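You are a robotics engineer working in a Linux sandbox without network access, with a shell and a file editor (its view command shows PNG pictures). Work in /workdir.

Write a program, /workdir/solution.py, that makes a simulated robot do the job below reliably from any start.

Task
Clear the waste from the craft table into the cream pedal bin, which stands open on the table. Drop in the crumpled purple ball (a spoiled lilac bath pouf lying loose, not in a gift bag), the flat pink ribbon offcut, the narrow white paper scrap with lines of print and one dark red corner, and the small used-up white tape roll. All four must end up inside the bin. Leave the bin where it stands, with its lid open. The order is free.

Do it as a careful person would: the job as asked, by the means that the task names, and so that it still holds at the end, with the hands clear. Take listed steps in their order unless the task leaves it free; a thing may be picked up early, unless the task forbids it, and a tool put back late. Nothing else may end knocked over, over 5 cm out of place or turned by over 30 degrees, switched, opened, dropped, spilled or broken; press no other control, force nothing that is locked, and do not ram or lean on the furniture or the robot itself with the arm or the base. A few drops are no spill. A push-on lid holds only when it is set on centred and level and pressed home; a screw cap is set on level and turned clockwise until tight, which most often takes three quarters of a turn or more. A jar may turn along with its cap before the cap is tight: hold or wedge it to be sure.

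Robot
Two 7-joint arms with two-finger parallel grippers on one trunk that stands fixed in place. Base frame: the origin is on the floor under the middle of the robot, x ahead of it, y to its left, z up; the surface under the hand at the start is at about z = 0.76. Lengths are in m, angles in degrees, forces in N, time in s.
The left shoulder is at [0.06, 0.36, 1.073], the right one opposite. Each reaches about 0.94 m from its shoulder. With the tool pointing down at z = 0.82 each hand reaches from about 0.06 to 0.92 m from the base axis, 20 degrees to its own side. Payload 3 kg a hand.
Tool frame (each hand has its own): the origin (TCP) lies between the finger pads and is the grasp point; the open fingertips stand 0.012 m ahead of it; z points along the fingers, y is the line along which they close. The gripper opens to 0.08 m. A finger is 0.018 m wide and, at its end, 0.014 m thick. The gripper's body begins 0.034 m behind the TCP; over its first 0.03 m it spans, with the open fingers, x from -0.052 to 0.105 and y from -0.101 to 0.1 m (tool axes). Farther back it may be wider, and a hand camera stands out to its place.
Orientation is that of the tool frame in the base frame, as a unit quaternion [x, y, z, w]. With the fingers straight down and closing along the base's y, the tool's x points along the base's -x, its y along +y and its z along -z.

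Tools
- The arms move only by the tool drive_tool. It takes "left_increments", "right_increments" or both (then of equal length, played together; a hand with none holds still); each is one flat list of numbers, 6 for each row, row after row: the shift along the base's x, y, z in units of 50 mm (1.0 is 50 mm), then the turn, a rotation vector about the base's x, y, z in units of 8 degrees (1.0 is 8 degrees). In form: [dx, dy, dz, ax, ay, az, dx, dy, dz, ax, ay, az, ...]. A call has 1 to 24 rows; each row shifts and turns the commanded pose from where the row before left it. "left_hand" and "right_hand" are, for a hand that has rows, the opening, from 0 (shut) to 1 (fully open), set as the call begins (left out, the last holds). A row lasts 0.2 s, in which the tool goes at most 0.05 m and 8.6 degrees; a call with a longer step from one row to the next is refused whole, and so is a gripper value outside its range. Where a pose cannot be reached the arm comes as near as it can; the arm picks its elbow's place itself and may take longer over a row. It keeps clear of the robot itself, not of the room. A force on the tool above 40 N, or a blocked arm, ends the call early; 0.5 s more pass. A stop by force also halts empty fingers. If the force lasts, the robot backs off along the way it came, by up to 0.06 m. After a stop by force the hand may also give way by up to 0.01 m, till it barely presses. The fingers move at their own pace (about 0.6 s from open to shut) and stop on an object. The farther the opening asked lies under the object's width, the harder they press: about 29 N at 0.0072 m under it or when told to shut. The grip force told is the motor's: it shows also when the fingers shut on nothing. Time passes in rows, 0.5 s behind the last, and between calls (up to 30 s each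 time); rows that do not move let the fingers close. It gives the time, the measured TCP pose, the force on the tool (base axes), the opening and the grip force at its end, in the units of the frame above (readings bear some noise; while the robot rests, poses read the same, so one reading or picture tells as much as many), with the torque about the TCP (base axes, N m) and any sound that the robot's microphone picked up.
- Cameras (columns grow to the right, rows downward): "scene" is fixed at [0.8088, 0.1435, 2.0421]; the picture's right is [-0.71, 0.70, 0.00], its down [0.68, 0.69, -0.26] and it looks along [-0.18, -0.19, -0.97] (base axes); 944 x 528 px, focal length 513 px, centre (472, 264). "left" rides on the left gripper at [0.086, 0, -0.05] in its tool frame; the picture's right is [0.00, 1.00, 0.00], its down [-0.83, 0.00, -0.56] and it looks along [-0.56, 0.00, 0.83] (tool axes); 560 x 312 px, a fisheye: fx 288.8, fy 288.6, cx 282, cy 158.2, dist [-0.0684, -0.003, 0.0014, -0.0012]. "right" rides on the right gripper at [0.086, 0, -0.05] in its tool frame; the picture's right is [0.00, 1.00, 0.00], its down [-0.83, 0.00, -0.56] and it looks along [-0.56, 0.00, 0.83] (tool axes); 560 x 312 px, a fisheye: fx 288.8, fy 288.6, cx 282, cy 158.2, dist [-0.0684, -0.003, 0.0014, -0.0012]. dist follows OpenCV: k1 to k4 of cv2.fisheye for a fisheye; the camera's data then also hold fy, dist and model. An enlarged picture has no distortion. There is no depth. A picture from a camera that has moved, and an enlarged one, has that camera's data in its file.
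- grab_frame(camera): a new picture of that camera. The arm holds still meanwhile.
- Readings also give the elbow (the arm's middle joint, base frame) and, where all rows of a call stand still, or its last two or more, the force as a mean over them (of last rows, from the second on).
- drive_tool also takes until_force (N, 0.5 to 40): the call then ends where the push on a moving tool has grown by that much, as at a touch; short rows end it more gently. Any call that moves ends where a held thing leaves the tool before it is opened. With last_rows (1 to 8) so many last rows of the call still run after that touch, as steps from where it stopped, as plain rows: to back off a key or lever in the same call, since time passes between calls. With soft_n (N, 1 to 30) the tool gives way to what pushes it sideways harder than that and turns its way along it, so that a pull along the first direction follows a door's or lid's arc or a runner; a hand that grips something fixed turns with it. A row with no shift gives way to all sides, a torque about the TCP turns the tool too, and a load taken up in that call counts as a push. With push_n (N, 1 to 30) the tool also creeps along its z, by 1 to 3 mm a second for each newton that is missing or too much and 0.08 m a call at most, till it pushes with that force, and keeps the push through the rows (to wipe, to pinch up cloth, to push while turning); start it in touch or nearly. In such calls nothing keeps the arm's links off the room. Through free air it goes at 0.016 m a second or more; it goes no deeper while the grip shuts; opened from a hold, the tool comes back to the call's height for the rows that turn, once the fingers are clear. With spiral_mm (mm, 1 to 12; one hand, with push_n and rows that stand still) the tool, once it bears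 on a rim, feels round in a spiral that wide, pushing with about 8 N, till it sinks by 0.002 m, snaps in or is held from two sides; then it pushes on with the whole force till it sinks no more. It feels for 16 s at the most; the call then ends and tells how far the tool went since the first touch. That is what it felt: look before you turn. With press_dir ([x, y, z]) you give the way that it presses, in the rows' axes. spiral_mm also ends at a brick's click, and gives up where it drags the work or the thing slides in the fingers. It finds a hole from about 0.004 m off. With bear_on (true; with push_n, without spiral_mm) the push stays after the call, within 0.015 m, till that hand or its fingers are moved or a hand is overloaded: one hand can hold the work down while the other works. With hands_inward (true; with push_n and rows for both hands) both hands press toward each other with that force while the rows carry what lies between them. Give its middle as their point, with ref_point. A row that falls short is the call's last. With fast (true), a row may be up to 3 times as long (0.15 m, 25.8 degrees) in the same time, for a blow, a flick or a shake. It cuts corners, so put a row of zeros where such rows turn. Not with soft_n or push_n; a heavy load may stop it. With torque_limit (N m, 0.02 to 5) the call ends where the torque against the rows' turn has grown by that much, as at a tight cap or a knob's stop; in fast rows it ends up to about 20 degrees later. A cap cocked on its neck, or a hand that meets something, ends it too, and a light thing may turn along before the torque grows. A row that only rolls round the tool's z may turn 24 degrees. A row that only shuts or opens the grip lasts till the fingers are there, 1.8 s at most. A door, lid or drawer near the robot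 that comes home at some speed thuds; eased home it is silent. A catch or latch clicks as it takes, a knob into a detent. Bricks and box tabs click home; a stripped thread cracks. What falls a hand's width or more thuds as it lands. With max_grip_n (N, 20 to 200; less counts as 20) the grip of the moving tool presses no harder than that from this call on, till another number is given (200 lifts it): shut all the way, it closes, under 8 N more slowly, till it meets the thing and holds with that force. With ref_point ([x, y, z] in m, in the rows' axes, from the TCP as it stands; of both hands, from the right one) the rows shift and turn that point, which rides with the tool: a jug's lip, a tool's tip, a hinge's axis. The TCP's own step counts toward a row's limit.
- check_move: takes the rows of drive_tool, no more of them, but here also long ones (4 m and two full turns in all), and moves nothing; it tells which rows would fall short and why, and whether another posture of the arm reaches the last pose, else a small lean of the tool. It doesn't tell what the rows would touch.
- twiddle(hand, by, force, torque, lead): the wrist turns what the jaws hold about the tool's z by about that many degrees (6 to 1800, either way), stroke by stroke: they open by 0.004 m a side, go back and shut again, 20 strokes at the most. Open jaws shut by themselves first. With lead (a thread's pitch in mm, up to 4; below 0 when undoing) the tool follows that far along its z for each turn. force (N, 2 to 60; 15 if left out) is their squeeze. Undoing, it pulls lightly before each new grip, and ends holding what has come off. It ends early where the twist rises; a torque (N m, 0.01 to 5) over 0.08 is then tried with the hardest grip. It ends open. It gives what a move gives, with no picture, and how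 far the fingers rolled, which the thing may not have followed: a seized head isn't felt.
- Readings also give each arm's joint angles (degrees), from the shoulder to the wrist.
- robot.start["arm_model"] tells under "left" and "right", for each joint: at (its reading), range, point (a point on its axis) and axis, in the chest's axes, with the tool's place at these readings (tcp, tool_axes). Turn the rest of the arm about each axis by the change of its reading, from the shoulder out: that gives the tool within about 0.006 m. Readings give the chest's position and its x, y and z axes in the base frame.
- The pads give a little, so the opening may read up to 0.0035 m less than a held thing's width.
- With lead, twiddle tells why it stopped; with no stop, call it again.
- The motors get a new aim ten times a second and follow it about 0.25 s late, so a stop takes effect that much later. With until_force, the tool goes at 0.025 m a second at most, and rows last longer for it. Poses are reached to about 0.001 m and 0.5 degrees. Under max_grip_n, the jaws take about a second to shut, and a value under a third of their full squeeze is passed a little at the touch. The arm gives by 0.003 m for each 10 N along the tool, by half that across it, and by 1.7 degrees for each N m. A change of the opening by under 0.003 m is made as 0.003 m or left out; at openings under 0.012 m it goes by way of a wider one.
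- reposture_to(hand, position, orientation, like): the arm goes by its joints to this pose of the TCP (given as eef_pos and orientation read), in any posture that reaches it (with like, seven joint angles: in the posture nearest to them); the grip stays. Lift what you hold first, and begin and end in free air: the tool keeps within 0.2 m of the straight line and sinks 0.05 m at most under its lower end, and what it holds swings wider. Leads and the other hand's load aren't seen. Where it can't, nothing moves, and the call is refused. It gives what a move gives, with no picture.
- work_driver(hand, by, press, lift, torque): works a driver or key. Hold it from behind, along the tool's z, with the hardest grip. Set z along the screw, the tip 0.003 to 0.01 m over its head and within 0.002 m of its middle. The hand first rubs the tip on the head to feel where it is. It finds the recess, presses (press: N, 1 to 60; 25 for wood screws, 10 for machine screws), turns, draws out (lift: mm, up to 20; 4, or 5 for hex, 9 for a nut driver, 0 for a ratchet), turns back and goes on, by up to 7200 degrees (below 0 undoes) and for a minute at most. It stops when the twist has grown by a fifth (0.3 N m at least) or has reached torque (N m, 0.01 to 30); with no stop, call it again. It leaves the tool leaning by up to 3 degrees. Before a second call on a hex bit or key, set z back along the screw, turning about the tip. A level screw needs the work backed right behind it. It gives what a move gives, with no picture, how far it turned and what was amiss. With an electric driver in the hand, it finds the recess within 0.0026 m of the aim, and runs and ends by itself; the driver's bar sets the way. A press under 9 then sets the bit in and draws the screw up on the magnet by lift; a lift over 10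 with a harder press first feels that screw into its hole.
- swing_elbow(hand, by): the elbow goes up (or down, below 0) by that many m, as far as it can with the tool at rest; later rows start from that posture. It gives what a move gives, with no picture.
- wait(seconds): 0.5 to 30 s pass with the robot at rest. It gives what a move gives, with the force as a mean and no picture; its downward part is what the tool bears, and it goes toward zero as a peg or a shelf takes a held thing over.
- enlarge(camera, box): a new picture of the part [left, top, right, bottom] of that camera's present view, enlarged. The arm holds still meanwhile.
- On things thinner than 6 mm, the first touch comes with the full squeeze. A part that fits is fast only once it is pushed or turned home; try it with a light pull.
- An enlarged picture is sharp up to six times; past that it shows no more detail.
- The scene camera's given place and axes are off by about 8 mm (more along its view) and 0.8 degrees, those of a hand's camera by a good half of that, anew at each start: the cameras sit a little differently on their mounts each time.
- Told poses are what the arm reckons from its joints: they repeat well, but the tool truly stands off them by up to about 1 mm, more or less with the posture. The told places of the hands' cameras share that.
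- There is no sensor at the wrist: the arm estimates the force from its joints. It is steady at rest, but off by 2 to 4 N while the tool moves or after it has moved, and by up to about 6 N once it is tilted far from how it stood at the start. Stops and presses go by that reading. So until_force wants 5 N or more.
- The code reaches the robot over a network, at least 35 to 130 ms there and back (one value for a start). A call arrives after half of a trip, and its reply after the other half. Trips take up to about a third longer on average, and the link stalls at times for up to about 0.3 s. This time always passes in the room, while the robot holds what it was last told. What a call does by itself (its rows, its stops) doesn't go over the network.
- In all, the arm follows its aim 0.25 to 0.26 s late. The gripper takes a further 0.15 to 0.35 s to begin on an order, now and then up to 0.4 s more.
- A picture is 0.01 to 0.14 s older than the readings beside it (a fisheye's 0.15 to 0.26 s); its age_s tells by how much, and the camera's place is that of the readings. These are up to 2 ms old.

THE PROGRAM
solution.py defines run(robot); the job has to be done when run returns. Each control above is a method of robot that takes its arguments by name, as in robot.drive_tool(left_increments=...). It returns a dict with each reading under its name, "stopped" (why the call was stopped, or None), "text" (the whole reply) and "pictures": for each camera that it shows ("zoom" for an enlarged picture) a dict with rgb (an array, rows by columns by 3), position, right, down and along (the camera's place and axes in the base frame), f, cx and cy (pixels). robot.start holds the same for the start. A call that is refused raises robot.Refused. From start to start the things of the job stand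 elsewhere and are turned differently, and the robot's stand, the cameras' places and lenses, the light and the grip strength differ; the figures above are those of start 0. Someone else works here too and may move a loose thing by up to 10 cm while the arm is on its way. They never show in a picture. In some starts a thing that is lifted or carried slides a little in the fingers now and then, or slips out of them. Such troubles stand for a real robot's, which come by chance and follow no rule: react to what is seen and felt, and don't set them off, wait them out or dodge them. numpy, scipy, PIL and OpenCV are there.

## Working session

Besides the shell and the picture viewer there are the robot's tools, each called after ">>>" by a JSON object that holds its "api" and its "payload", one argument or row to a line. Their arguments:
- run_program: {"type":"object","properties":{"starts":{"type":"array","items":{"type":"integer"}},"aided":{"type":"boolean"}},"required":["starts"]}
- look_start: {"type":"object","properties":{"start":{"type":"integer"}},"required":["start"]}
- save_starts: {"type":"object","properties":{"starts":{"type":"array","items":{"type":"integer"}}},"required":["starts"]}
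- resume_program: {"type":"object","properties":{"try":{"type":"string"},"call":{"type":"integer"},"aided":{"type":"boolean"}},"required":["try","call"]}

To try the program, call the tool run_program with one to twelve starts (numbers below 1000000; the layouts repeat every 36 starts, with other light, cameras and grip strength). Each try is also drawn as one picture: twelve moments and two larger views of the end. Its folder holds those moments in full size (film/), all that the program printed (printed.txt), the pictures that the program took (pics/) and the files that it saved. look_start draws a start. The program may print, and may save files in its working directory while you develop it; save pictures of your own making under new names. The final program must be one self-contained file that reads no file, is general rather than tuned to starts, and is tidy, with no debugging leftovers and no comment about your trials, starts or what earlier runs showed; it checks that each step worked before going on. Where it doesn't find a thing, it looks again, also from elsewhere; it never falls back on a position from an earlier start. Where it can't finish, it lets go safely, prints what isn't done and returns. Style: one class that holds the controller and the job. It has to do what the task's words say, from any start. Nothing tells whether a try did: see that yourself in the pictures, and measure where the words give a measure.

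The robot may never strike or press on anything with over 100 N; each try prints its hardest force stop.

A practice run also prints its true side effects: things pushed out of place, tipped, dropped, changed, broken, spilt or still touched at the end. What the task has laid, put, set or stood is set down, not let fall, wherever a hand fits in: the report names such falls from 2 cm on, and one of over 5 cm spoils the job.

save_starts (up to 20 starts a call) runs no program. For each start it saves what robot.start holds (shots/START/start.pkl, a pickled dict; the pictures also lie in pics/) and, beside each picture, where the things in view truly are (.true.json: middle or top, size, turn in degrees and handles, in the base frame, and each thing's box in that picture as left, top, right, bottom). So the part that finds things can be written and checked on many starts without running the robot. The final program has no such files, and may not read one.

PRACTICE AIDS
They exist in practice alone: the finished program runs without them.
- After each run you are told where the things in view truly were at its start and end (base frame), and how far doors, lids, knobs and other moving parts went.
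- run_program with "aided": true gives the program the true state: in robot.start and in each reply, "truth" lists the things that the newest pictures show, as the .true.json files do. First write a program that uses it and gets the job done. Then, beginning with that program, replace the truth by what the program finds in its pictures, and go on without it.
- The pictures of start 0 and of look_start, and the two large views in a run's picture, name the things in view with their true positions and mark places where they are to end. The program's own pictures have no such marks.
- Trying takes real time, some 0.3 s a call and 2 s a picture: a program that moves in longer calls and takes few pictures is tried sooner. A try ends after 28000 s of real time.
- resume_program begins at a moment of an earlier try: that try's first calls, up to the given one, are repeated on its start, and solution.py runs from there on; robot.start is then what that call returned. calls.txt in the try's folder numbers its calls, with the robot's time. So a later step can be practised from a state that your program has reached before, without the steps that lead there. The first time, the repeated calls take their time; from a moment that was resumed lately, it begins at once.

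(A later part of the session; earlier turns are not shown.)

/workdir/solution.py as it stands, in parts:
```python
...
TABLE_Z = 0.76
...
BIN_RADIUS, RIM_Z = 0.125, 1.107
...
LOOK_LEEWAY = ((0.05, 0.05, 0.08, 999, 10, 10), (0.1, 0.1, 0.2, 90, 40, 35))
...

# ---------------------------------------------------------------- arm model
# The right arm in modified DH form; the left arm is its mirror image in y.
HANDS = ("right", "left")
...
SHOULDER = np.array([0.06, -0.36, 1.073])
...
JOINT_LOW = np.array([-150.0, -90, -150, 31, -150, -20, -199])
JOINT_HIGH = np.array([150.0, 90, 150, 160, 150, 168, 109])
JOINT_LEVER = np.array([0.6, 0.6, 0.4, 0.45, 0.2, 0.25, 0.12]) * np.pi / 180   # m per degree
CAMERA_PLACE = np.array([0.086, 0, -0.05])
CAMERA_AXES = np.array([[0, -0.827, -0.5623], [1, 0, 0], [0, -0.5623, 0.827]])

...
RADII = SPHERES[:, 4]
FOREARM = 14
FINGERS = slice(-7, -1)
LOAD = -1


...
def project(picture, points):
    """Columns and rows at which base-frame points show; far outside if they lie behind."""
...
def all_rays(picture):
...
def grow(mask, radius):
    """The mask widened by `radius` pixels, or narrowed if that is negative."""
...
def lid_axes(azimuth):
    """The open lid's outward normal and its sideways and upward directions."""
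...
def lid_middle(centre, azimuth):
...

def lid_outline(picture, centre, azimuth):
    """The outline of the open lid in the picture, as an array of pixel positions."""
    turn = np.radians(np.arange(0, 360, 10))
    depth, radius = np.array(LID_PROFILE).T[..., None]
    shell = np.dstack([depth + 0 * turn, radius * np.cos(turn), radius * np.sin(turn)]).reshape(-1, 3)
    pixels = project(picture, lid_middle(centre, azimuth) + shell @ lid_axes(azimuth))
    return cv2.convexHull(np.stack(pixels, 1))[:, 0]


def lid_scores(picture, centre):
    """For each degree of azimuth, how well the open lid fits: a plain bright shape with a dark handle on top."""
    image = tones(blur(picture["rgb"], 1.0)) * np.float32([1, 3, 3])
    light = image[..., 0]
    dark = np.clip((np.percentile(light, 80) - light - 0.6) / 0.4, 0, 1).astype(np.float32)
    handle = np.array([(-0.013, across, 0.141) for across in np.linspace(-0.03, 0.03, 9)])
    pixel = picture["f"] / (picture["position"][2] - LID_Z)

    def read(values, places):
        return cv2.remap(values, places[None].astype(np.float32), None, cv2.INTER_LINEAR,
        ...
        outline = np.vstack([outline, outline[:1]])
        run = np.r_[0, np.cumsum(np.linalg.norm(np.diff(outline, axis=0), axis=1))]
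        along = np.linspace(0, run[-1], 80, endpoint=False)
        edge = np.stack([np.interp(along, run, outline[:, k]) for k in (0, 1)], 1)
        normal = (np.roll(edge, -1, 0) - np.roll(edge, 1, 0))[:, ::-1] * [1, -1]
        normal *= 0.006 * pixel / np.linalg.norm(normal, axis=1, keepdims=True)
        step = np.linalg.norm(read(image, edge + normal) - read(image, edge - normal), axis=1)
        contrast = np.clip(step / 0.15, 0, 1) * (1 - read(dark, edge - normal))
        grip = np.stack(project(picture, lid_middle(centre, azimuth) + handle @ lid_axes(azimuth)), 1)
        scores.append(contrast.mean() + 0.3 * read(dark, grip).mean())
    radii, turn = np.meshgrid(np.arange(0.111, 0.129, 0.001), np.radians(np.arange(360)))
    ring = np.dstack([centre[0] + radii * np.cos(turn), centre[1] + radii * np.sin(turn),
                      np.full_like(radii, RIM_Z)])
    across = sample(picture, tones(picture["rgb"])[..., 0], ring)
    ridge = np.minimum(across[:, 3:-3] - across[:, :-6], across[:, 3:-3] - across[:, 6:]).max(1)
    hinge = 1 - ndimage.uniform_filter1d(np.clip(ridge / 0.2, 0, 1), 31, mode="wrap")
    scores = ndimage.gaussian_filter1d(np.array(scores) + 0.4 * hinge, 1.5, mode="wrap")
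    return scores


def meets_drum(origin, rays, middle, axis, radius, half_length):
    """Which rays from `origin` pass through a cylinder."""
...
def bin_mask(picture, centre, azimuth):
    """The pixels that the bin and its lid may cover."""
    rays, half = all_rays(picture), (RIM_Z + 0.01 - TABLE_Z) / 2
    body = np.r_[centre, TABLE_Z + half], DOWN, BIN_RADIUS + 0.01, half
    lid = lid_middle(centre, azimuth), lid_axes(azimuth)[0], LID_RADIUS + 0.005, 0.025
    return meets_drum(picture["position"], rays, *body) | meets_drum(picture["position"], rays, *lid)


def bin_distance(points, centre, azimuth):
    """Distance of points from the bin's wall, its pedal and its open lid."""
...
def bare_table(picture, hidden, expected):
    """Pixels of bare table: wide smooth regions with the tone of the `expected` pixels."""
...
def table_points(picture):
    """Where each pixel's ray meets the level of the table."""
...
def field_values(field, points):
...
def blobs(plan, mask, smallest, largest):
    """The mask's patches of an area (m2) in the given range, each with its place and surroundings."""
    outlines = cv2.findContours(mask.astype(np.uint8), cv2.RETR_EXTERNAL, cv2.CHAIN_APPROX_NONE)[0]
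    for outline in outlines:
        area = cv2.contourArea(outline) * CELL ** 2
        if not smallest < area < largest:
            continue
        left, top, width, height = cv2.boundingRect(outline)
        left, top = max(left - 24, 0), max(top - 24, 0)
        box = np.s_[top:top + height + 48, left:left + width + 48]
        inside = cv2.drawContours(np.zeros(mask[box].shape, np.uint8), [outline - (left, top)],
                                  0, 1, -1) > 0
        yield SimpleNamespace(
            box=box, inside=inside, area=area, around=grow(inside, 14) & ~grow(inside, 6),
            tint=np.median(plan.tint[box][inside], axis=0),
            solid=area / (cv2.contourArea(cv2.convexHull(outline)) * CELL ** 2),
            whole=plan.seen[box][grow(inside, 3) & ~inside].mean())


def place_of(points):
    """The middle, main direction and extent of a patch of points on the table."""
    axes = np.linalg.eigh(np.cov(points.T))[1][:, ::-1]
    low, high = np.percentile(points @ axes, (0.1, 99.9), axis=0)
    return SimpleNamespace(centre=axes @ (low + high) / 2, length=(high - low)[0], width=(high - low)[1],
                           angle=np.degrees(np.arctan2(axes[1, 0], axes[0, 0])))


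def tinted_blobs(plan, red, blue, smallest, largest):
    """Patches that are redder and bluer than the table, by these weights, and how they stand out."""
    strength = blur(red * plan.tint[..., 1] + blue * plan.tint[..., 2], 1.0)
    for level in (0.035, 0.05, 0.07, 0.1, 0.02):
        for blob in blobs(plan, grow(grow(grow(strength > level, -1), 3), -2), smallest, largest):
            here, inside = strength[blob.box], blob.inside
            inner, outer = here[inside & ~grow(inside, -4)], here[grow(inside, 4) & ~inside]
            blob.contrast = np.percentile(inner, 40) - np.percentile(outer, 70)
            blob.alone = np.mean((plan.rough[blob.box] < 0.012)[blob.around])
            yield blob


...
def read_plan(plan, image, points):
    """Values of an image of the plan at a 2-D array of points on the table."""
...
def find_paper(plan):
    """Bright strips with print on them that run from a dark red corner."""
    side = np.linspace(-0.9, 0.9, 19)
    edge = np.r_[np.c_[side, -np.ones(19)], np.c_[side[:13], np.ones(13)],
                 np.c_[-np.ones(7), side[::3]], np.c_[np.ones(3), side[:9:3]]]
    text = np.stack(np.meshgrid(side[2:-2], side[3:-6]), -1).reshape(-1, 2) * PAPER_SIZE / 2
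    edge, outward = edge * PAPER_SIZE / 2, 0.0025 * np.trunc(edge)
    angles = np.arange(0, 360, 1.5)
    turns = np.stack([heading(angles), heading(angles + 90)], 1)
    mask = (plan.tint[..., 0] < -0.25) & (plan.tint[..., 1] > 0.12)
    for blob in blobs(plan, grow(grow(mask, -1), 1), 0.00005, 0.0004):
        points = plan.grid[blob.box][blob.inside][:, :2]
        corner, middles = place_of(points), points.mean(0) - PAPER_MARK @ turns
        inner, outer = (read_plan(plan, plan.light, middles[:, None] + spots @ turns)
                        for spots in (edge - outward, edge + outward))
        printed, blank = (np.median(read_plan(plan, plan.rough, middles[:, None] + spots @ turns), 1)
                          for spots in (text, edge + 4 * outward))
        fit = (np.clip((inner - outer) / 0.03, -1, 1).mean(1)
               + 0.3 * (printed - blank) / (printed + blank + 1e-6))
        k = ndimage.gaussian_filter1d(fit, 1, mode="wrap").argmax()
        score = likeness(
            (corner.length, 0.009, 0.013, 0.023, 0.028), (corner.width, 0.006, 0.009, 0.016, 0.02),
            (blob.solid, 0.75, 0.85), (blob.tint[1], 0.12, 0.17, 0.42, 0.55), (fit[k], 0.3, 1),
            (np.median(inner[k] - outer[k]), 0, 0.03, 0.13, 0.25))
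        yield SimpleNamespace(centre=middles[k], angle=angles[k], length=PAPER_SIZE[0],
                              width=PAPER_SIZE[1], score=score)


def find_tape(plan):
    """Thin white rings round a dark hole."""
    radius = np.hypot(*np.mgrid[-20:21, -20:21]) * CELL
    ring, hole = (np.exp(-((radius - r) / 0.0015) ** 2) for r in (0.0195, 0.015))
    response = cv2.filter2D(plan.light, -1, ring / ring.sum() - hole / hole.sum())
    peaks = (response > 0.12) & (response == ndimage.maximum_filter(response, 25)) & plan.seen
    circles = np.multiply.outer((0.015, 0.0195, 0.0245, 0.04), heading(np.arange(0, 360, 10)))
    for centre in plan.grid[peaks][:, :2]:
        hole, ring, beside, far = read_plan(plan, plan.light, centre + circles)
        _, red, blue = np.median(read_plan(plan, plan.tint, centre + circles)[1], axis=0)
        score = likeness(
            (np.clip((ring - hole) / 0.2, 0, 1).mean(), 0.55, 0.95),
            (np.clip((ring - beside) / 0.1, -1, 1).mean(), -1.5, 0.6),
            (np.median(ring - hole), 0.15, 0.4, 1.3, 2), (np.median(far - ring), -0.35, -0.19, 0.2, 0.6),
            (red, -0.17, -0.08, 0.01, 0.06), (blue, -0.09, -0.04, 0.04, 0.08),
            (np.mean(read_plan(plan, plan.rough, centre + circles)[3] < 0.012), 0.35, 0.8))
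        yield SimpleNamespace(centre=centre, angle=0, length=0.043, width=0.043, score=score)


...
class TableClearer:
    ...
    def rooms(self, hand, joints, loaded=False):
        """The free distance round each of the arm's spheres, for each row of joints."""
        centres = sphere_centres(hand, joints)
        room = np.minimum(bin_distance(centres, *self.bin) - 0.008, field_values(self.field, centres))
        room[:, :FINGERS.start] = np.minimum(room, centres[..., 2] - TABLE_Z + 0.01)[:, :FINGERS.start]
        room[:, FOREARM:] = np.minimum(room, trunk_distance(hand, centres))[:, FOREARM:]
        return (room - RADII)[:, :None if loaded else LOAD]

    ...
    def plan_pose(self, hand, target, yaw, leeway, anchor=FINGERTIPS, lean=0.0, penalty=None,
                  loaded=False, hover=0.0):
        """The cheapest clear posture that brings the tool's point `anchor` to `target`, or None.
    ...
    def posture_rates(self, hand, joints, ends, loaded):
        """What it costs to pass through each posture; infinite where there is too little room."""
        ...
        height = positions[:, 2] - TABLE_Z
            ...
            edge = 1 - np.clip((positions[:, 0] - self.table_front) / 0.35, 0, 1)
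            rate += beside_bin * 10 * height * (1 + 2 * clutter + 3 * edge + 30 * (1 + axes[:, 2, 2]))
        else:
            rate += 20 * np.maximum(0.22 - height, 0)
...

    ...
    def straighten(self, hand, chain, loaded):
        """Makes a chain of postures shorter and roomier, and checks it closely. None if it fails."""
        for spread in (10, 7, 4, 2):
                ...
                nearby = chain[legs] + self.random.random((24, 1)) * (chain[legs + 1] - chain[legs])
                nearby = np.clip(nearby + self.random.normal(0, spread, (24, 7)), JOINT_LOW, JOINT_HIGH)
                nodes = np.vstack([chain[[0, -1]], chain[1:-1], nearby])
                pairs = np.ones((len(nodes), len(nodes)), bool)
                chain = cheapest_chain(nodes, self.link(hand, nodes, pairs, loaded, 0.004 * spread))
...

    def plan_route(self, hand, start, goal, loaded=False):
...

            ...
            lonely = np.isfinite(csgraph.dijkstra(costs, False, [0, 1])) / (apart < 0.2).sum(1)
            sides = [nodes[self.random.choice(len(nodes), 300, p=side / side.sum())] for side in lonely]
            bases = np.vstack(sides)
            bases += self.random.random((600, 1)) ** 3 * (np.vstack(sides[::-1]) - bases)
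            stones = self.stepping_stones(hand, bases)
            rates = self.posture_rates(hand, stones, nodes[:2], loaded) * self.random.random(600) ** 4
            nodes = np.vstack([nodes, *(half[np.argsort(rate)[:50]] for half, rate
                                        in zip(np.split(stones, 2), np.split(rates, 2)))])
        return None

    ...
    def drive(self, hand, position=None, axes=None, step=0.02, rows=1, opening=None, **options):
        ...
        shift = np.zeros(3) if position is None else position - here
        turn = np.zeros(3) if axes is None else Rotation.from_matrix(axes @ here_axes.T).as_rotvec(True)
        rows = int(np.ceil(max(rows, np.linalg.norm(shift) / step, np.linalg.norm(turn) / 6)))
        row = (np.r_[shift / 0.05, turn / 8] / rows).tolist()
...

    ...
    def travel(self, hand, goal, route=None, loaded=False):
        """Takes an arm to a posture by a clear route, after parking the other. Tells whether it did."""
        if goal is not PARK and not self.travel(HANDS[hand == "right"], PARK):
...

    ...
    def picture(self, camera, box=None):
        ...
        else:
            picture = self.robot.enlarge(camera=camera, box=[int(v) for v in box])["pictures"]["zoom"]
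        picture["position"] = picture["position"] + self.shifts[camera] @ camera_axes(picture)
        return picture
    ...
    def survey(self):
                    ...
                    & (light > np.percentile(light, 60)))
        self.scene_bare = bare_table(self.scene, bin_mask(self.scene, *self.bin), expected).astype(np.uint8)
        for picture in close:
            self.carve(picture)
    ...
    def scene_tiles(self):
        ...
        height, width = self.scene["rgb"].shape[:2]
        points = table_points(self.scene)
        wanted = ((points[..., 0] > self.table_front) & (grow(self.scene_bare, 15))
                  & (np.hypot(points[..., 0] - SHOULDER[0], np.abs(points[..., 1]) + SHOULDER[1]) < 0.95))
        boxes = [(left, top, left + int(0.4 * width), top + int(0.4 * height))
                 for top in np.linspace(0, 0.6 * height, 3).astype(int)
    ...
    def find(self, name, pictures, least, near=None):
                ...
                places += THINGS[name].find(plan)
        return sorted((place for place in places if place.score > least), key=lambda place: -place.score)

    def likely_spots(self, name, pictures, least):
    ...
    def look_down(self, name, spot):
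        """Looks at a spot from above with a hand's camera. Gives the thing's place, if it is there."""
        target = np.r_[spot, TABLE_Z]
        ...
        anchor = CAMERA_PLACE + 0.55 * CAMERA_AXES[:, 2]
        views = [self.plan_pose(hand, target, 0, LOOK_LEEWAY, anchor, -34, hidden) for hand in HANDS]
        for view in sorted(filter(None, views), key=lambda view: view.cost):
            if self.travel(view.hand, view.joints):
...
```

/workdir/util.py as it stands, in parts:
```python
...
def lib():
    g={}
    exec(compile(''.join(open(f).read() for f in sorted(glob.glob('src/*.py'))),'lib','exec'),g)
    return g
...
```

```bash
cd /workdir && python - <<'E'
import glob,re
parts=[open(f).read().strip('\n') for f in sorted(glob.glob('src/*.py'))]
s=parts[0]
for p in parts[1:]:
    s+=('\n\n' if p.startswith('    ') or p.startswith('TABLE_Z') or p.startswith('# ---------------------------------------------------------------- arm') else '\n\n\n')+p
s+='\n'
def sub(a,b):
    global s
    assert s.count(a)==1,(a,s.count(a)); s=s.replace(a,b)
sub('''    shell = np.dstack([depth + 0 * turn, radius * np.cos(turn), radius * np.sin(turn)]).reshape(-1, 3)
    pixels = project(picture, lid_middle(centre, azimuth) + shell @ lid_axes(azimuth))
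''','''    shell = np.dstack([depth + 0 * turn, radius * np.cos(turn), radius * np.sin(turn)])
    pixels = project(picture, lid_points(centre, azimuth, shell.reshape(-1, 3)))
''')
sub('''def lid_outline(picture''','''def lid_points(centre, azimuth, local):
    return lid_middle(centre, azimuth) + local @ lid_axes(azimuth)


def lid_outline(picture''')
sub('''    """For each degree of azimuth, how well the open lid fits: a plain bright shape with a dark handle on top."""''',
'''    """For each degree of azimuth, how well the open lid fits: a bright shape with a dark handle."""''')
sub('project(picture, lid_middle(centre, azimuth) + handle @ lid_axes(azimuth)), 1)','project(picture, lid_points(centre, azimuth, handle)), 1)')
sub('''    scores = ndimage.gaussian_filter1d(np.array(scores) + 0.4 * hinge, 1.5, mode="wrap")
    return scores
''','''    return ndimage.gaussian_filter1d(np.array(scores) + 0.4 * hinge, 1.5, mode="wrap")
''')
sub('''    rays, half = all_rays(picture), (RIM_Z + 0.01 - TABLE_Z) / 2
''','''    origin, rays, half = picture["position"], all_rays(picture), (RIM_Z + 0.01 - TABLE_Z) / 2
''')
sub('meets_drum(picture["position"], rays, *body) | meets_drum(picture["position"], rays, *lid)','meets_drum(origin, rays, *body) | meets_drum(origin, rays, *lid)')
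sub('''"""The mask's patches of an area (m2) in the given range, each with its place and surroundings."""''','''"""The mask's patches of an area (m2) in the given range, each with its surroundings."""''')
sub('''    return SimpleNamespace(centre=axes @ (low + high) / 2, length=(high - low)[0], width=(high - low)[1],
''','''    length, width = high - low
    return SimpleNamespace(centre=axes @ (low + high) / 2, length=length, width=width,
''')
sub('''"""Patches that are redder and bluer than the table, by these weights, and how they stand out."""''','''"""Patches redder and bluer than the table, by these weights, and how they stand out."""''')
sub('''        printed, blank = (np.median(read_plan(plan, plan.rough, middles[:, None] + spots @ turns), 1)
                          for spots in (text, edge + 4 * outward))
''','''        printed, blank = (
            np.median(read_plan(plan, plan.rough, middles[:, None] + spots @ turns), axis=1)
            for spots in (text, edge + 4 * outward))
''')
sub('''            (np.median(ring - hole), 0.15, 0.4, 1.3, 2), (np.median(far - ring), -0.35, -0.19, 0.2, 0.6),
''','''            (np.median(ring - hole), 0.15, 0.4, 1.3, 2),
            (np.median(far - ring), -0.35, -0.19, 0.2, 0.6),
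''')
sub('''        room = np.minimum(bin_distance(centres, *self.bin) - 0.008, field_values(self.field, centres))
        room[:, :FINGERS.start] = np.minimum(room, centres[..., 2] - TABLE_Z + 0.01)[:, :FINGERS.start]
''','''        room = np.minimum(bin_distance(centres, *self.bin) - 0.008,
                          field_values(self.field, centres))
        room[:, :FINGERS] = np.minimum(room, centres[..., 2] - TABLE_Z + 0.01)[:, :FINGERS]
''')
sub('''FOREARM = 14
FINGERS = slice(-7, -1)
LOAD = -1
''','''FOREARM, FINGERS, LOAD = 14, -7, -1     # where these parts begin among the spheres
''')
sub('''            rate += beside_bin * 10 * height * (1 + 2 * clutter + 3 * edge + 30 * (1 + axes[:, 2, 2]))
''','''            tilt = 1 + axes[:, 2, 2]
            rate += beside_bin * 10 * height * (1 + 2 * clutter + 3 * edge + 30 * tilt)
''')
sub('''"""Makes a chain of postures shorter and roomier, and checks it closely. None if it fails."""''','''"""The chain of postures made shorter and roomier; None if it fails a close check."""''')
sub('''                nearby = np.clip(nearby + self.random.normal(0, spread, (24, 7)), JOINT_LOW, JOINT_HIGH)
                nodes = np.vstack([chain[[0, -1]], chain[1:-1], nearby])
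''','''                nearby += self.random.normal(0, spread, (24, 7))
                nodes = np.vstack([chain[[0, -1]], chain[1:-1], nearby.clip(JOINT_LOW, JOINT_HIGH)])
''')
sub('''            sides = [nodes[self.random.choice(len(nodes), 300, p=side / side.sum())] for side in lonely]
''','''            sides = [self.random.choice(nodes, 300, p=side / side.sum()) for side in lonely]
''')
sub('''            rates = self.posture_rates(hand, stones, nodes[:2], loaded) * self.random.random(600) ** 4
''','''            rates = self.posture_rates(hand, stones, nodes[:2], loaded)
            rates *= self.random.random(600) ** 4
''')
sub('''        turn = np.zeros(3) if axes is None else Rotation.from_matrix(axes @ here_axes.T).as_rotvec(True)
''','''        turn = Rotation.from_matrix(np.eye(3) if axes is None else axes @ here_axes.T)
        turn = turn.as_rotvec(degrees=True)
''')
sub('''"""Takes an arm to a posture by a clear route, after parking the other. Tells whether it did."""''','''"""Parks the other arm, then takes this one to a posture. Tells whether it got there."""''')
sub('''            picture = self.robot.enlarge(camera=camera, box=[int(v) for v in box])["pictures"]["zoom"]
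''','''            box = [int(side) for side in box]
            picture = self.robot.enlarge(camera=camera, box=box)["pictures"]["zoom"]
''')
sub('''        self.scene_bare = bare_table(self.scene, bin_mask(self.scene, *self.bin), expected).astype(np.uint8)
''','''        hidden = bin_mask(self.scene, *self.bin)
        self.scene_bare = bare_table(self.scene, hidden, expected).astype(np.uint8)
''')
sub('''        points = table_points(self.scene)
        wanted = ((points[..., 0] > self.table_front) & (grow(self.scene_bare, 15))
                  & (np.hypot(points[..., 0] - SHOULDER[0], np.abs(points[..., 1]) + SHOULDER[1]) < 0.95))
''','''        x, y, _ = np.moveaxis(table_points(self.scene), -1, 0)
        reach = np.hypot(x - SHOULDER[0], np.abs(y) + SHOULDER[1])
        wanted = (x > self.table_front) & (reach < 0.95) & grow(self.scene_bare, 15)
''')
sub('''        return sorted((place for place in places if place.score > least), key=lambda place: -place.score)
''','''        places.sort(key=lambda place: -place.score)
        return [place for place in places if place.score > least]
''')
sub('''"""Looks at a spot from above with a hand's camera. Gives the thing's place, if it is there."""''','''"""Looks down on a spot with a hand's camera. Gives the thing's place, if it is there."""''')
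sub('''        views = [self.plan_pose(hand, target, 0, LOOK_LEEWAY, anchor, -34, hidden) for hand in HANDS]
''','''        views = [self.plan_pose(hand, target, 0, LOOK_LEEWAY, anchor, -CAMERA_TILT, hidden)
                 for hand in HANDS]
''')
sub('''CAMERA_PLACE = np.array([0.086, 0, -0.05])
''','''CAMERA_PLACE, CAMERA_TILT = np.array([0.086, 0, -0.05]), 34
''')
open('main.py','w').write(s)
E
awk 'length>100{print NR": "length": "$0}' main.py; mv src src_v4; sed -i "s|''.join(open(f).read() for f in sorted(glob.glob('src/\*.py')))|open('main.py').read()|" util.py; grep -n "main.py" util.py; sed -n 1,62p main.py; cat main.py dev_log.py > solution.py; python -c "import off"
```

```text
17:    exec(compile(open('main.py').read(),'lib','exec'),g)
"""Clears four pieces of waste from a craft table into the open pedal bin."""
from types import SimpleNamespace

import cv2
import numpy as np
from scipy import ndimage, optimize
from scipy.sparse import csgraph
from scipy.spatial.transform import Rotation

TABLE_Z = 0.76
DOWN = np.array([0, 0, -1.0])
BIN_RADIUS, RIM_Z = 0.125, 1.107
LID_RADIUS, LID_OFFSET, LID_Z, LID_LEAN = 0.14, 0.148, 1.23, np.radians(4)
LID_PROFILE = ((-0.015, 0.124), (-0.003, 0.124), (0.011, 0.095), (0.025, 0.04))   # depth, radius

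CLUTTER_HEIGHT = 0.35       # what isn't seen to be lower is taken to be as tall as the bin
CELL = 0.00125              # of the plan views in which things are sought
PAPER_SIZE = np.array([0.11, 0.04])
PAPER_MARK = np.array([0.047, 0.0143])      # the red corner, from the middle of the scrap
FLAT = 0.02                 # what is no taller than this is not in the way
MAP_LOW, MAP_HIGH, MAP_CELL = (0.1, -1.15), (1.1, 1.15), 0.0075

MOST_ROUNDS, MOST_SEARCHES = 12, 3
OPEN, SHUT = 0.08, 0.0004   # the fingers' widest gap, and the most that it reads with nothing held
PRESS = {"push_n": 5, "press_dir": [0, 0, -1]}
LEAST_ROOM = 0.003          # between the arm's spheres and anything else
SAFE_Z = 1.41               # a tool at this height passes over the open lid
PARK = np.array([-80.0, -30, 0, 80, 0, 130, 0])
SURVEY = [np.array([turn, 5.0, 0, 50, 0, 135, turn]) for turn in (-45, -5, 35)]
HOVER, LAST_LOOK = 0.085, 0.04      # how far back along the fingers the close looks are taken
# The outline of a finger's dark pad as the hand's camera sees it, with the gripper open.
PAD = np.array([(9, 40.3, 10.5), (9, 50.7, 10.1), (9, 50.7, -4.1), (0, 46, -8.9), (-9, 41.4, -5.2),
                (-9, 41.7, 5.9), (-4, 39.7, 10.1)]) / 1000
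FINGERTIPS = np.array([0, 0, 0.012])

# How far a planned pose may stray from the ideal one: the offset that costs 1, and its limit.
# The columns: forward, along the closing line, up (m), then turn, lean and roll (degrees).
LOOK_LEEWAY = ((0.05, 0.05, 0.08, 999, 10, 10), (0.1, 0.1, 0.2, 90, 40, 35))
DROP_LEEWAY = ((0.02, 0.02, 0.04, 999, 25, 20), (0.04, 0.04, 0.16, 90, 50, 30))
SLIDE_LEEWAY = ((0.004, 0.004, 1, 999, 15, 6), (0.008, 0.008, 0, 90, 45, 15))

# ---------------------------------------------------------------- arm model
# The right arm in modified DH form; the left arm is its mirror image in y.
HANDS = ("right", "left")
MIRROR = {"right": np.array([1.0, 1, 1]), "left": np.array([1.0, -1, 1])}
SHOULDER = np.array([0.06, -0.36, 1.073])
LINK_A = [0, 0, 0, 0.0825, -0.0825, 0, 0.088]
LINK_D = [0, 0, 0.316, 0, 0.384, 0, 0]
LINK_TWIST = np.radians([0, -90, 90, 90, -90, 90, 90])
WRIST_TO_TCP = 0.207
JOINT_SIGN = np.array([1, 1, 1, -1, 1, -1, 1])
JOINT_ZERO = np.array([0, 0, 0, 0, 0, 180, 0])
JOINT_LOW = np.array([-150.0, -90, -150, 31, -150, -20, -199])
JOINT_HIGH = np.array([150.0, 90, 150, 160, 150, 168, 109])
JOINT_LEVER = np.array([0.6, 0.6, 0.4, 0.45, 0.2, 0.25, 0.12]) * np.pi / 180   # m per degree
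CAMERA_PLACE, CAMERA_TILT = np.array([0.086, 0, -0.05]), 34
CAMERA_AXES = np.array([[0, -0.827, -0.5623], [1, 0, 0], [0, -0.5623, 0.827]])

# Spheres that cover an arm: link (7 is the tool), x, y, z, radius.
SPHERES = np.array(
    [(1, 0, 0, 0.03, 0.06), (1, 0, 0, 0.08, 0.06), (1, 0, -0.07, 0.03, 0.06),
     (1, 0, -0.12, 0, 0.06), (1, 0, -0.17, 0, 0.06), (2, 0, 0, -0.1, 0.06),
```

```bash
cd /workdir && cat > unused.py <<'E'
import ast,re,collections
s=open('main.py').read(); t=ast.parse(s); c=collections.Counter(re.findall(r'[A-Za-z_]\w*',s)); names=set()
for n in ast.walk(t):
    if isinstance(n,ast.FunctionDef): names.add(n.name); names|={a.arg for a in n.args.args}
    if isinstance(n,ast.Name) and isinstance(n.ctx,ast.Store): names.add(n.id)
    if isinstance(n,ast.alias): names.add(n.asname or n.name)
    if isinstance(n,ast.Attribute) and isinstance(n.ctx,ast.Store): names.add(n.attr)
print([n for n in names if c[n]<2])
for f in ast.walk(t):
    if isinstance(f,ast.FunctionDef):
        st={n.id for n in ast.walk(f) if isinstance(n,ast.Name) and isinstance(n.ctx,ast.Store)}|{a.arg for a in f.args.args}
        ld={n.id for n in ast.walk(f) if isinstance(n,ast.Name) and isinstance(n.ctx,ast.Load)}
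        if st-ld-{'_'}: print(f.name,st-ld-{'_'})
E
sed -i 's/from scipy import ndimage, optimize/from scipy import ndimage/' main.py; grep -c optimize main.py; python unused.py; cat main.py dev_log.py > solution.py
```

```text
0
['__init__']
```

>>> {"api": "run_program", "payload": {
  "starts": [60,61,62,63,64,65,66,67,68,69,70,71]
}}

```text
start 60: the program ran to its end; ended at 280 s after 184 calls; force stops 0; side effects: none; picture: runs/021_start60/film.png
truly, at the start (base frame, m): packed bath pouf middle [0.652, -0.321, 0.772], turned 0.0 degrees; pedal bin middle [0.576, 0.083, 0.932], turned 75.0 degrees; paper scrap middle [0.833, -0.352, 0.761], its own corners [[0.879, -0.316, 0.76], [0.774, -0.35, 0.76], [0.786, -0.388, 0.76], [0.891, -0.354, 0.76]], 100% lying open; ribbon offcut middle [0.84, -0.217, 0.762]; tape roll middle [0.825, 0.395, 0.769], turned 124.0 degrees; pedal bin lid middle [0.433, 0.121, 1.234], turned to 94.0 degrees (shut 0.0, open 94.0); empty gift bag back handle middle [0.615, -0.548, 1.007], turned -88.0 degrees
truly, at the end (base frame, m): packed bath pouf middle [0.524, 0.136, 0.796], turned -51.0 degrees; pedal bin middle [0.576, 0.083, 0.932], turned 75.0 degrees; paper scrap middle [0.551, 0.019, 0.803], its own corners [[0.562, -0.017, 0.835], [0.573, 0.048, 0.802], [0.554, 0.061, 0.785], [0.554, -0.031, 0.799]], 50% lying open; ribbon offcut middle [0.54, 0.098, 0.787]; tape roll middle [0.539, 0.061, 0.795], turned 82.0 degrees
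truly, parts that move: pedal bin lid turns from 0 (shut) to 94 (open) degrees: 94 at the start, 94 to 94 on the way, 94 at the end; spray button slides from 0 (shut) to 4 (open) mm: -0 at the start, -0 to -0 on the way, -0 at the end; pedal turns from 0 (shut) to 6 (open) degrees: -0 at the start, -0 to -0 on the way, -0 at the end; turntable plate turns from 0 (shut) to 360 (open) degrees: 0 at the start, 0 to 0 on the way, 0 at the end
All four things were dropped into the bin, and none is seen on the table.

start 61: the program ran to its end; ended at 296 s after 196 calls; force stops 0; side effects: none; picture: runs/021_start61/film.png
truly, at the start (base frame, m): packed bath pouf middle [0.602, -0.371, 0.772], turned 0.0 degrees; pedal bin middle [0.556, -0.029, 0.932], turned 88.0 degrees; paper scrap middle [0.783, -0.402, 0.761], its own corners [[0.829, -0.366, 0.76], [0.724, -0.4, 0.76], [0.736, -0.438, 0.76], [0.841, -0.404, 0.76]], 100% lying open; ribbon offcut middle [0.79, -0.267, 0.762]; tape roll middle [0.701, 0.244, 0.769], turned 63.0 degrees; pedal bin lid middle [0.408, -0.025, 1.234], turned to 94.0 degrees (shut 0.0, open 94.0)
truly, at the end (base frame, m): packed bath pouf middle [0.488, -0.03, 0.796], turned -160.0 degrees; pedal bin middle [0.556, -0.029, 0.932], turned 88.0 degrees; paper scrap middle [0.633, -0.041, 0.797], its own corners [[0.597, -0.023, 0.786], [0.65, -0.011, 0.82], [0.652, -0.048, 0.834], [0.594, -0.062, 0.784]], 61% lying open; tape roll middle [0.559, -0.045, 0.794], turned 7.0 degrees
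truly, parts that move: pedal bin lid turns from 0 (shut) to 94 (open) degrees: 94 at the start, 94 to 94 on the way, 94 at the end; turntable plate turns from 0 (shut) to 360 (open) degrees: 0 at the start, 0 to 0 on the way, 0 at the end; pedal turns from 0 (shut) to 6 (open) degrees: -0 at the start, -0 to -0 on the way, -0 at the end
All four things were dropped into the bin, and none is seen on the table.

start 62: the program ran to its end; ended at 260 s after 178 calls; force stops 0; side effects: none; picture: runs/021_start62/film.png
truly, at the start (base frame, m): packed bath pouf middle [0.452, -0.421, 0.772], turned 0.0 degrees; pedal bin middle [0.442, 0.018, 0.932], turned -23.0 degrees; paper scrap middle [0.632, -0.452, 0.761], its own corners [[0.679, -0.416, 0.76], [0.574, -0.45, 0.76], [0.586, -0.488, 0.76], [0.691, -0.454, 0.76]], 100% lying open; ribbon offcut middle [0.64, -0.317, 0.762]; tape roll middle [0.616, 0.303, 0.769], turned -58.0 degrees; pedal bin lid middle [0.5, 0.154, 1.234], turned to 94.0 degrees (shut 0.0, open 94.0)
truly, at the end (base frame, m): packed bath pouf middle [0.391, -0.031, 0.796], turned -103.0 degrees; pedal bin middle [0.442, 0.018, 0.932], turned -23.0 degrees; paper scrap middle [0.504, 0.069, 0.799], its own corners [[0.522, 0.035, 0.784], [0.491, 0.052, 0.832], [0.503, 0.09, 0.836], [0.542, 0.07, 0.784]], 61% lying open; tape roll middle [0.442, 0.016, 0.793], turned -154.0 degrees
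truly, parts that move: pedal bin lid turns from 0 (shut) to 94 (open) degrees: 94 at the start, 94 to 94 on the way, 94 at the end; turntable plate turns from 0 (shut) to 360 (open) degrees: 0 at the start, 0 to 0 on the way, 0 at the end; pedal turns from 0 (shut) to 6 (open) degrees: -0 at the start, -0 to -0 on the way, -0 at the end
All four things were dropped into the bin, and none is seen on the table.

start 63: the program ran to its end; ended at 339 s after 230 calls; force stops 0; side effects: none; picture: runs/021_start63/film.png
truly, at the start (base frame, m): packed bath pouf middle [0.552, 0.079, 0.772], turned 0.0 degrees; pedal bin middle [0.515, 0.331, 0.932], turned -82.0 degrees; paper scrap middle [0.733, 0.048, 0.761], its own corners [[0.779, 0.084, 0.76], [0.674, 0.05, 0.76], [0.686, 0.012, 0.76], [0.791, 0.046, 0.76]], 100% lying open; ribbon offcut middle [0.74, 0.183, 0.762]; tape roll middle [0.633, 0.692, 0.769], turned 152.0 degrees; empty gift bag back handle middle [0.515, -0.148, 1.007], turned -88.0 degrees; empty gift bag front handle middle [0.515, -0.181, 1.001], turned -90.0 degrees; pedal bin lid middle [0.661, 0.352, 1.234], turned to 94.0 degrees (shut 0.0, open 94.0)
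truly, at the end (base frame, m): packed bath pouf middle [0.505, 0.322, 0.796], turned -89.0 degrees; pedal bin middle [0.515, 0.331, 0.932], turned -82.0 degrees; paper scrap middle [0.516, 0.418, 0.793], its own corners [[0.481, 0.392, 0.786], [0.551, 0.401, 0.786], [0.549, 0.441, 0.784], [0.473, 0.431, 0.784]], 75% lying open; ribbon offcut middle [0.469, 0.253, 0.795]; tape roll middle [0.508, 0.274, 0.801], turned -165.0 degrees
truly, parts that move: pedal bin lid turns from 0 (shut) to 94 (open) degrees: 94 at the start, 94 to 94 on the way, 94 at the end; turntable plate turns from 0 (shut) to 360 (open) degrees: 0 at the start, 0 to 0 on the way, 0 at the end; pedal turns from 0 (shut) to 6 (open) degrees: -0 at the start, -0 to -0 on the way, -0 at the end
All four things were dropped into the bin, and none is seen on the table.

start 64: the program ran to its end; ended at 387 s after 261 calls; force stops 0; side effects: none; picture: runs/021_start64/film.png
truly, at the start (base frame, m): packed bath pouf middle [0.452, -0.321, 0.772], turned 0.0 degrees; pedal bin middle [0.371, 0.029, 0.932], turned 170.0 degrees; paper scrap middle [0.633, -0.352, 0.761], its own corners [[0.679, -0.316, 0.76], [0.574, -0.35, 0.76], [0.586, -0.388, 0.76], [0.691, -0.354, 0.76]], 100% lying open; ribbon offcut middle [0.64, -0.217, 0.762]; tape roll middle [0.57, 0.403, 0.769], turned -70.0 degrees; pedal bin lid middle [0.346, -0.117, 1.234], turned to 94.0 degrees (shut 0.0, open 94.0); empty gift bag back handle middle [0.415, -0.548, 1.007], turned -88.0 degrees; empty gift bag front handle middle [0.415, -0.581, 1.001], turned -90.0 degrees
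truly, at the end (base frame, m): packed bath pouf middle [0.326, -0.005, 0.796], turned -153.0 degrees; pedal bin middle [0.371, 0.029, 0.932], turned 170.0 degrees; paper scrap middle [0.32, 0.103, 0.796], its own corners [[0.279, 0.096, 0.784], [0.321, 0.13, 0.821], [0.353, 0.108, 0.819], [0.303, 0.065, 0.786]], 66% lying open; tape roll middle [0.388, 0.042, 0.793], turned -5.0 degrees
truly, parts that move: pedal bin lid turns from 0 (shut) to 94 (open) degrees: 94 at the start, 94 to 94 on the way, 94 at the end; turntable plate turns from 0 (shut) to 360 (open) degrees: 0 at the start, 0 to 0 on the way, 0 at the end; pedal turns from 0 (shut) to 6 (open) degrees: -0 at the start, -0 to -0 on the way, -0 at the end
All four things were dropped into the bin, and none is seen on the table.

start 65: the program ran to its end; ended at 274 s after 186 calls; force stops 0; side effects: none; picture: runs/021_start65/film.png
truly, at the start (base frame, m): packed bath pouf middle [0.552, -0.071, 0.772], turned 0.0 degrees; pedal bin middle [0.499, 0.262, 0.932], turned -21.0 degrees; paper scrap middle [0.733, -0.102, 0.761], its own corners [[0.779, -0.066, 0.76], [0.674, -0.1, 0.76], [0.686, -0.138, 0.76], [0.791, -0.104, 0.76]], 100% lying open; ribbon offcut middle [0.74, 0.033, 0.762]; tape roll middle [0.771, 0.641, 0.769], turned -179.0 degrees; pedal bin lid middle [0.552, 0.4, 1.234], turned to 94.0 degrees (shut 0.0, open 94.0); empty gift bag back handle middle [0.515, -0.298, 1.007], turned -88.0 degrees; empty gift bag front handle middle [0.515, -0.331, 1.001], turned -90.0 degrees
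truly, at the end (base frame, m): pedal bin middle [0.499, 0.262, 0.932], turned -21.0 degrees; tape roll middle [0.505, 0.289, 0.795], turned 152.0 degrees
truly, parts that move: pedal bin lid turns from 0 (shut) to 94 (open) degrees: 94 at the start, 94 to 94 on the way, 94 at the end; spray button slides from 0 (shut) to 4 (open) mm: -0 at the start, -0 to -0 on the way, -0 at the end; turntable plate turns from 0 (shut) to 360 (open) degrees: 0 at the start, 0 to 0 on the way, 0 at the end; pedal turns from 0 (shut) to 6 (open) degrees: -0 at the start, -0 to -0 on the way, -0 at the end
All four things were dropped into the bin, and none is seen on the table.

start 66: the program ran to its end; ended at 314 s after 193 calls; force stops 0; side effects: none; picture: runs/021_start66/film.png
truly, at the start (base frame, m): packed bath pouf middle [0.552, -0.321, 0.772], turned 0.0 degrees; pedal bin middle [0.49, 0.026, 0.932], turned 146.0 degrees; paper scrap middle [0.733, -0.352, 0.761], its own corners [[0.779, -0.316, 0.76], [0.674, -0.35, 0.76], [0.686, -0.388, 0.76], [0.791, -0.354, 0.76]], 100% lying open; ribbon offcut middle [0.74, -0.217, 0.762]; tape roll middle [0.733, 0.426, 0.769], turned -178.0 degrees; pedal bin lid middle [0.406, -0.096, 1.234], turned to 94.0 degrees (shut 0.0, open 94.0)
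truly, at the end (base frame, m): packed bath pouf middle [0.514, -0.043, 0.795], turned 100.0 degrees; pedal bin middle [0.49, 0.026, 0.932], turned 146.0 degrees; paper scrap middle [0.437, 0.073, 0.796], its own corners [[0.408, 0.043, 0.784], [0.477, 0.058, 0.796], [0.471, 0.096, 0.784], [0.391, 0.079, 0.786]], 84% lying open; tape roll middle [0.491, 0.028, 0.793], turned 128.0 degrees
truly, parts that move: pedal bin lid turns from 0 (shut) to 94 (open) degrees: 94 at the start, 94 to 94 on the way, 94 at the end; turntable plate turns from 0 (shut) to 360 (open) degrees: 0 at the start, 0 to 0 on the way, 0 at the end; pedal turns from 0 (shut) to 6 (open) degrees: -0 at the start, -0 to -0 on the way, -0 at the end
All four things were dropped into the bin, and none is seen on the table.

start 67: the program ran to its end; ended at 361 s after 232 calls; force stops 0; side effects: none; picture: runs/021_start67/film.png
truly, at the start (base frame, m): packed bath pouf middle [0.602, 0.029, 0.772], turned 0.0 degrees; pedal bin middle [0.493, 0.277, 0.932], turned -171.0 degrees; paper scrap middle [0.783, -0.002, 0.761], its own corners [[0.829, 0.034, 0.76], [0.724, 0.0, 0.76], [0.736, -0.038, 0.76], [0.841, -0.004, 0.76]], 100% lying open; ribbon offcut middle [0.79, 0.133, 0.762]; tape roll middle [0.701, 0.646, 0.769], turned 78.0 degrees; pedal bin lid middle [0.516, 0.131, 1.234], turned to 94.0 degrees (shut 0.0, open 94.0); empty gift bag back handle middle [0.565, -0.198, 1.007], turned -88.0 degrees; empty gift bag front handle middle [0.565, -0.231, 1.001], turned -90.0 degrees
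truly, at the end (base frame, m): packed bath pouf middle [0.413, 0.274, 0.796], turned -176.0 degrees; pedal bin middle [0.493, 0.277, 0.932], turned -171.0 degrees; paper scrap middle [0.47, 0.235, 0.796], its own corners [[0.51, 0.226, 0.784], [0.468, 0.268, 0.784], [0.433, 0.25, 0.786], [0.496, 0.196, 0.805]], 64% lying open; tape roll middle [0.492, 0.263, 0.795], turned -62.0 degrees
truly, parts that move: pedal bin lid turns from 0 (shut) to 94 (open) degrees: 94 at the start, 94 to 94 on the way, 94 at the end; spray button slides from 0 (shut) to 4 (open) mm: -0 at the start, -0 to -0 on the way, -0 at the end; turntable plate turns from 0 (shut) to 360 (open) degrees: 0 at the start, 0 to 0 on the way, 0 at the end; pedal turns from 0 (shut) to 6 (open) degrees: -0 at the start, -0 to -0 on the way, -0 at the end
All four things were dropped into the bin, and none is seen on the table.

start 68: the program ran to its end; ended at 550 s after 410 calls; force stops 1, the hardest at 40 N; side effects: none; picture: runs/021_start68/film.png
truly, at the start (base frame, m): packed bath pouf middle [0.452, -0.421, 0.772], turned 0.0 degrees; pedal bin middle [0.405, 0.019, 0.932], turned 161.0 degrees; paper scrap middle [0.633, -0.452, 0.761], its own corners [[0.679, -0.416, 0.76], [0.574, -0.45, 0.76], [0.586, -0.488, 0.76], [0.691, -0.454, 0.76]], 100% lying open; ribbon offcut middle [0.64, -0.317, 0.762]; tape roll middle [0.554, 0.222, 0.769], turned -63.0 degrees; pedal bin lid middle [0.357, -0.121, 1.234], turned to 94.0 degrees (shut 0.0, open 94.0); empty gift bag back handle middle [0.415, -0.648, 1.007], turned -88.0 degrees; empty gift bag front handle middle [0.415, -0.681, 1.001], turned -90.0 degrees
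truly, at the end (base frame, m): packed bath pouf middle [0.369, -0.039, 0.796], turned 75.0 degrees; pedal bin middle [0.405, 0.019, 0.932], turned 161.0 degrees; paper scrap middle [0.354, 0.073, 0.799], its own corners [[0.39, 0.055, 0.784], [0.356, 0.111, 0.784], [0.319, 0.095, 0.785], [0.357, 0.034, 0.784]], 73% lying open; tape roll middle [0.504, 0.152, 0.769], turned -64.0 degrees
truly, parts that move: pedal bin lid turns from 0 (shut) to 94 (open) degrees: 94 at the start, 94 to 94 on the way, 94 at the end; turntable plate turns from 0 (shut) to 360 (open) degrees: 0 at the start, 0 to 0 on the way, 0 at the end; pedal turns from 0 (shut) to 6 (open) degrees: -0 at the start, -0 to -0 on the way, -0 at the end; spray button slides from 0 (shut) to 4 (open) mm: -0 at the start, -0 to -0 on the way, -0 at the end; printer lid turns from 0 (shut) to 105 (open) degrees: -0 at the start, -0 to -0 on the way, -0 at the end
Not done: the tape can't be found.

start 69: the program ran to its end; ended at 300 s after 194 calls; force stops 0; side effects: none; picture: runs/021_start69/film.png
truly, at the start (base frame, m): packed bath pouf middle [0.502, -0.071, 0.772], turned 0.0 degrees; pedal bin middle [0.473, 0.191, 0.932], turned -28.0 degrees; paper scrap middle [0.683, -0.102, 0.761], its own corners [[0.729, -0.066, 0.76], [0.624, -0.1, 0.76], [0.636, -0.138, 0.76], [0.741, -0.104, 0.76]], 100% lying open; ribbon offcut middle [0.69, 0.033, 0.762]; tape roll middle [0.721, 0.596, 0.769], turned -105.0 degrees; pedal bin lid middle [0.543, 0.321, 1.234], turned to 94.0 degrees (shut 0.0, open 94.0); empty gift bag back handle middle [0.465, -0.298, 1.007], turned -88.0 degrees; empty gift bag front handle middle [0.465, -0.331, 1.001], turned -90.0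 degrees
truly, at the end (base frame, m): packed bath pouf middle [0.439, 0.19, 0.796], turned 25.0 degrees; pedal bin middle [0.473, 0.191, 0.932], turned -28.0 degrees; paper scrap middle [0.556, 0.207, 0.79], its own corners [[0.587, 0.183, 0.792], [0.576, 0.242, 0.787], [0.536, 0.245, 0.784], [0.555, 0.161, 0.784]], 81% lying open; ribbon offcut middle [0.473, 0.138, 0.791]; tape roll middle [0.527, 0.202, 0.797], turned 10.0 degrees
truly, parts that move: pedal bin lid turns from 0 (shut) to 94 (open) degrees: 94 at the start, 94 to 94 on the way, 94 at the end; turntable plate turns from 0 (shut) to 360 (open) degrees: 0 at the start, 0 to 0 on the way, 0 at the end; pedal turns from 0 (shut) to 6 (open) degrees: -0 at the start, -0 to -0 on the way, -0 at the end
All four things were dropped into the bin, and none is seen on the table.

start 70: the program ran to its end; ended at 298 s after 201 calls; force stops 0; side effects: none; picture: runs/021_start70/film.png
truly, at the start (base frame, m): packed bath pouf middle [0.552, -0.121, 0.772], turned 0.0 degrees; pedal bin middle [0.496, 0.13, 0.932], turned -28.0 degrees; paper scrap middle [0.733, -0.152, 0.761], its own corners [[0.779, -0.116, 0.76], [0.674, -0.15, 0.76], [0.686, -0.188, 0.76], [0.791, -0.154, 0.76]], 100% lying open; ribbon offcut middle [0.74, -0.017, 0.762]; tape roll middle [0.636, 0.663, 0.769], turned 67.0 degrees; pedal bin lid middle [0.566, 0.261, 1.234], turned to 94.0 degrees (shut 0.0, open 94.0)
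truly, at the end (base frame, m): packed bath pouf middle [0.544, 0.161, 0.796], turned 21.0 degrees; pedal bin middle [0.496, 0.13, 0.932], turned -28.0 degrees; paper scrap middle [0.564, 0.109, 0.801], its own corners [[0.61, 0.111, 0.811], [0.54, 0.067, 0.784], [0.515, 0.092, 0.803], [0.589, 0.138, 0.832]], 80% lying open; tape roll middle [0.483, 0.134, 0.793], turned 150.0 degrees
truly, parts that move: pedal bin lid turns from 0 (shut) to 94 (open) degrees: 94 at the start, 94 to 94 on the way, 94 at the end; spray button slides from 0 (shut) to 4 (open) mm: -0 at the start, -0 to -0 on the way, -0 at the end; turntable plate turns from 0 (shut) to 360 (open) degrees: 0 at the start, 0 to 0 on the way, 0 at the end; pedal turns from 0 (shut) to 6 (open) degrees: -0 at the start, -0 to -0 on the way, -0 at the end
All four things were dropped into the bin, and none is seen on the table.

start 71: the program ran to its end; ended at 391 s after 261 calls; force stops 0; side effects: none; picture: runs/021_start71/film.png
truly, at the start (base frame, m): packed bath pouf middle [0.552, -0.321, 0.772], turned 0.0 degrees; pedal bin middle [0.478, 0.013, 0.932], turned -43.0 degrees; paper scrap middle [0.733, -0.352, 0.761], its own corners [[0.779, -0.316, 0.76], [0.674, -0.35, 0.76], [0.686, -0.388, 0.76], [0.791, -0.354, 0.76]], 100% lying open; ribbon offcut middle [0.74, -0.217, 0.762]; tape roll middle [0.713, 0.324, 0.769], turned -72.0 degrees; pedal bin lid middle [0.579, 0.121, 1.234], turned to 94.0 degrees (shut 0.0, open 94.0)
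truly, at the end (base frame, m): packed bath pouf middle [0.515, -0.038, 0.796], turned -90.0 degrees; pedal bin middle [0.478, 0.013, 0.932], turned -43.0 degrees; paper scrap middle [0.439, 0.088, 0.798], its own corners [[0.462, 0.085, 0.831], [0.452, 0.055, 0.785], [0.412, 0.061, 0.785], [0.422, 0.093, 0.834]], 60% lying open; tape roll middle [0.45, 0.061, 0.795], turned 178.0 degrees
truly, parts that move: pedal bin lid turns from 0 (shut) to 94 (open) degrees: 94 at the start, 94 to 94 on the way, 94 at the end; turntable plate turns from 0 (shut) to 360 (open) degrees: 0 at the start, 0 to 0 on the way, 0 at the end; pedal turns from 0 (shut) to 6 (open) degrees: -0 at the start, -0 to -0 on the way, -0 at the end; spray button slides from 0 (shut) to 4 (open) mm: -0 at the start, -0 to -0 on the way, -0 at the end
All four things were dropped into the bin, and none is seen on the table.
```

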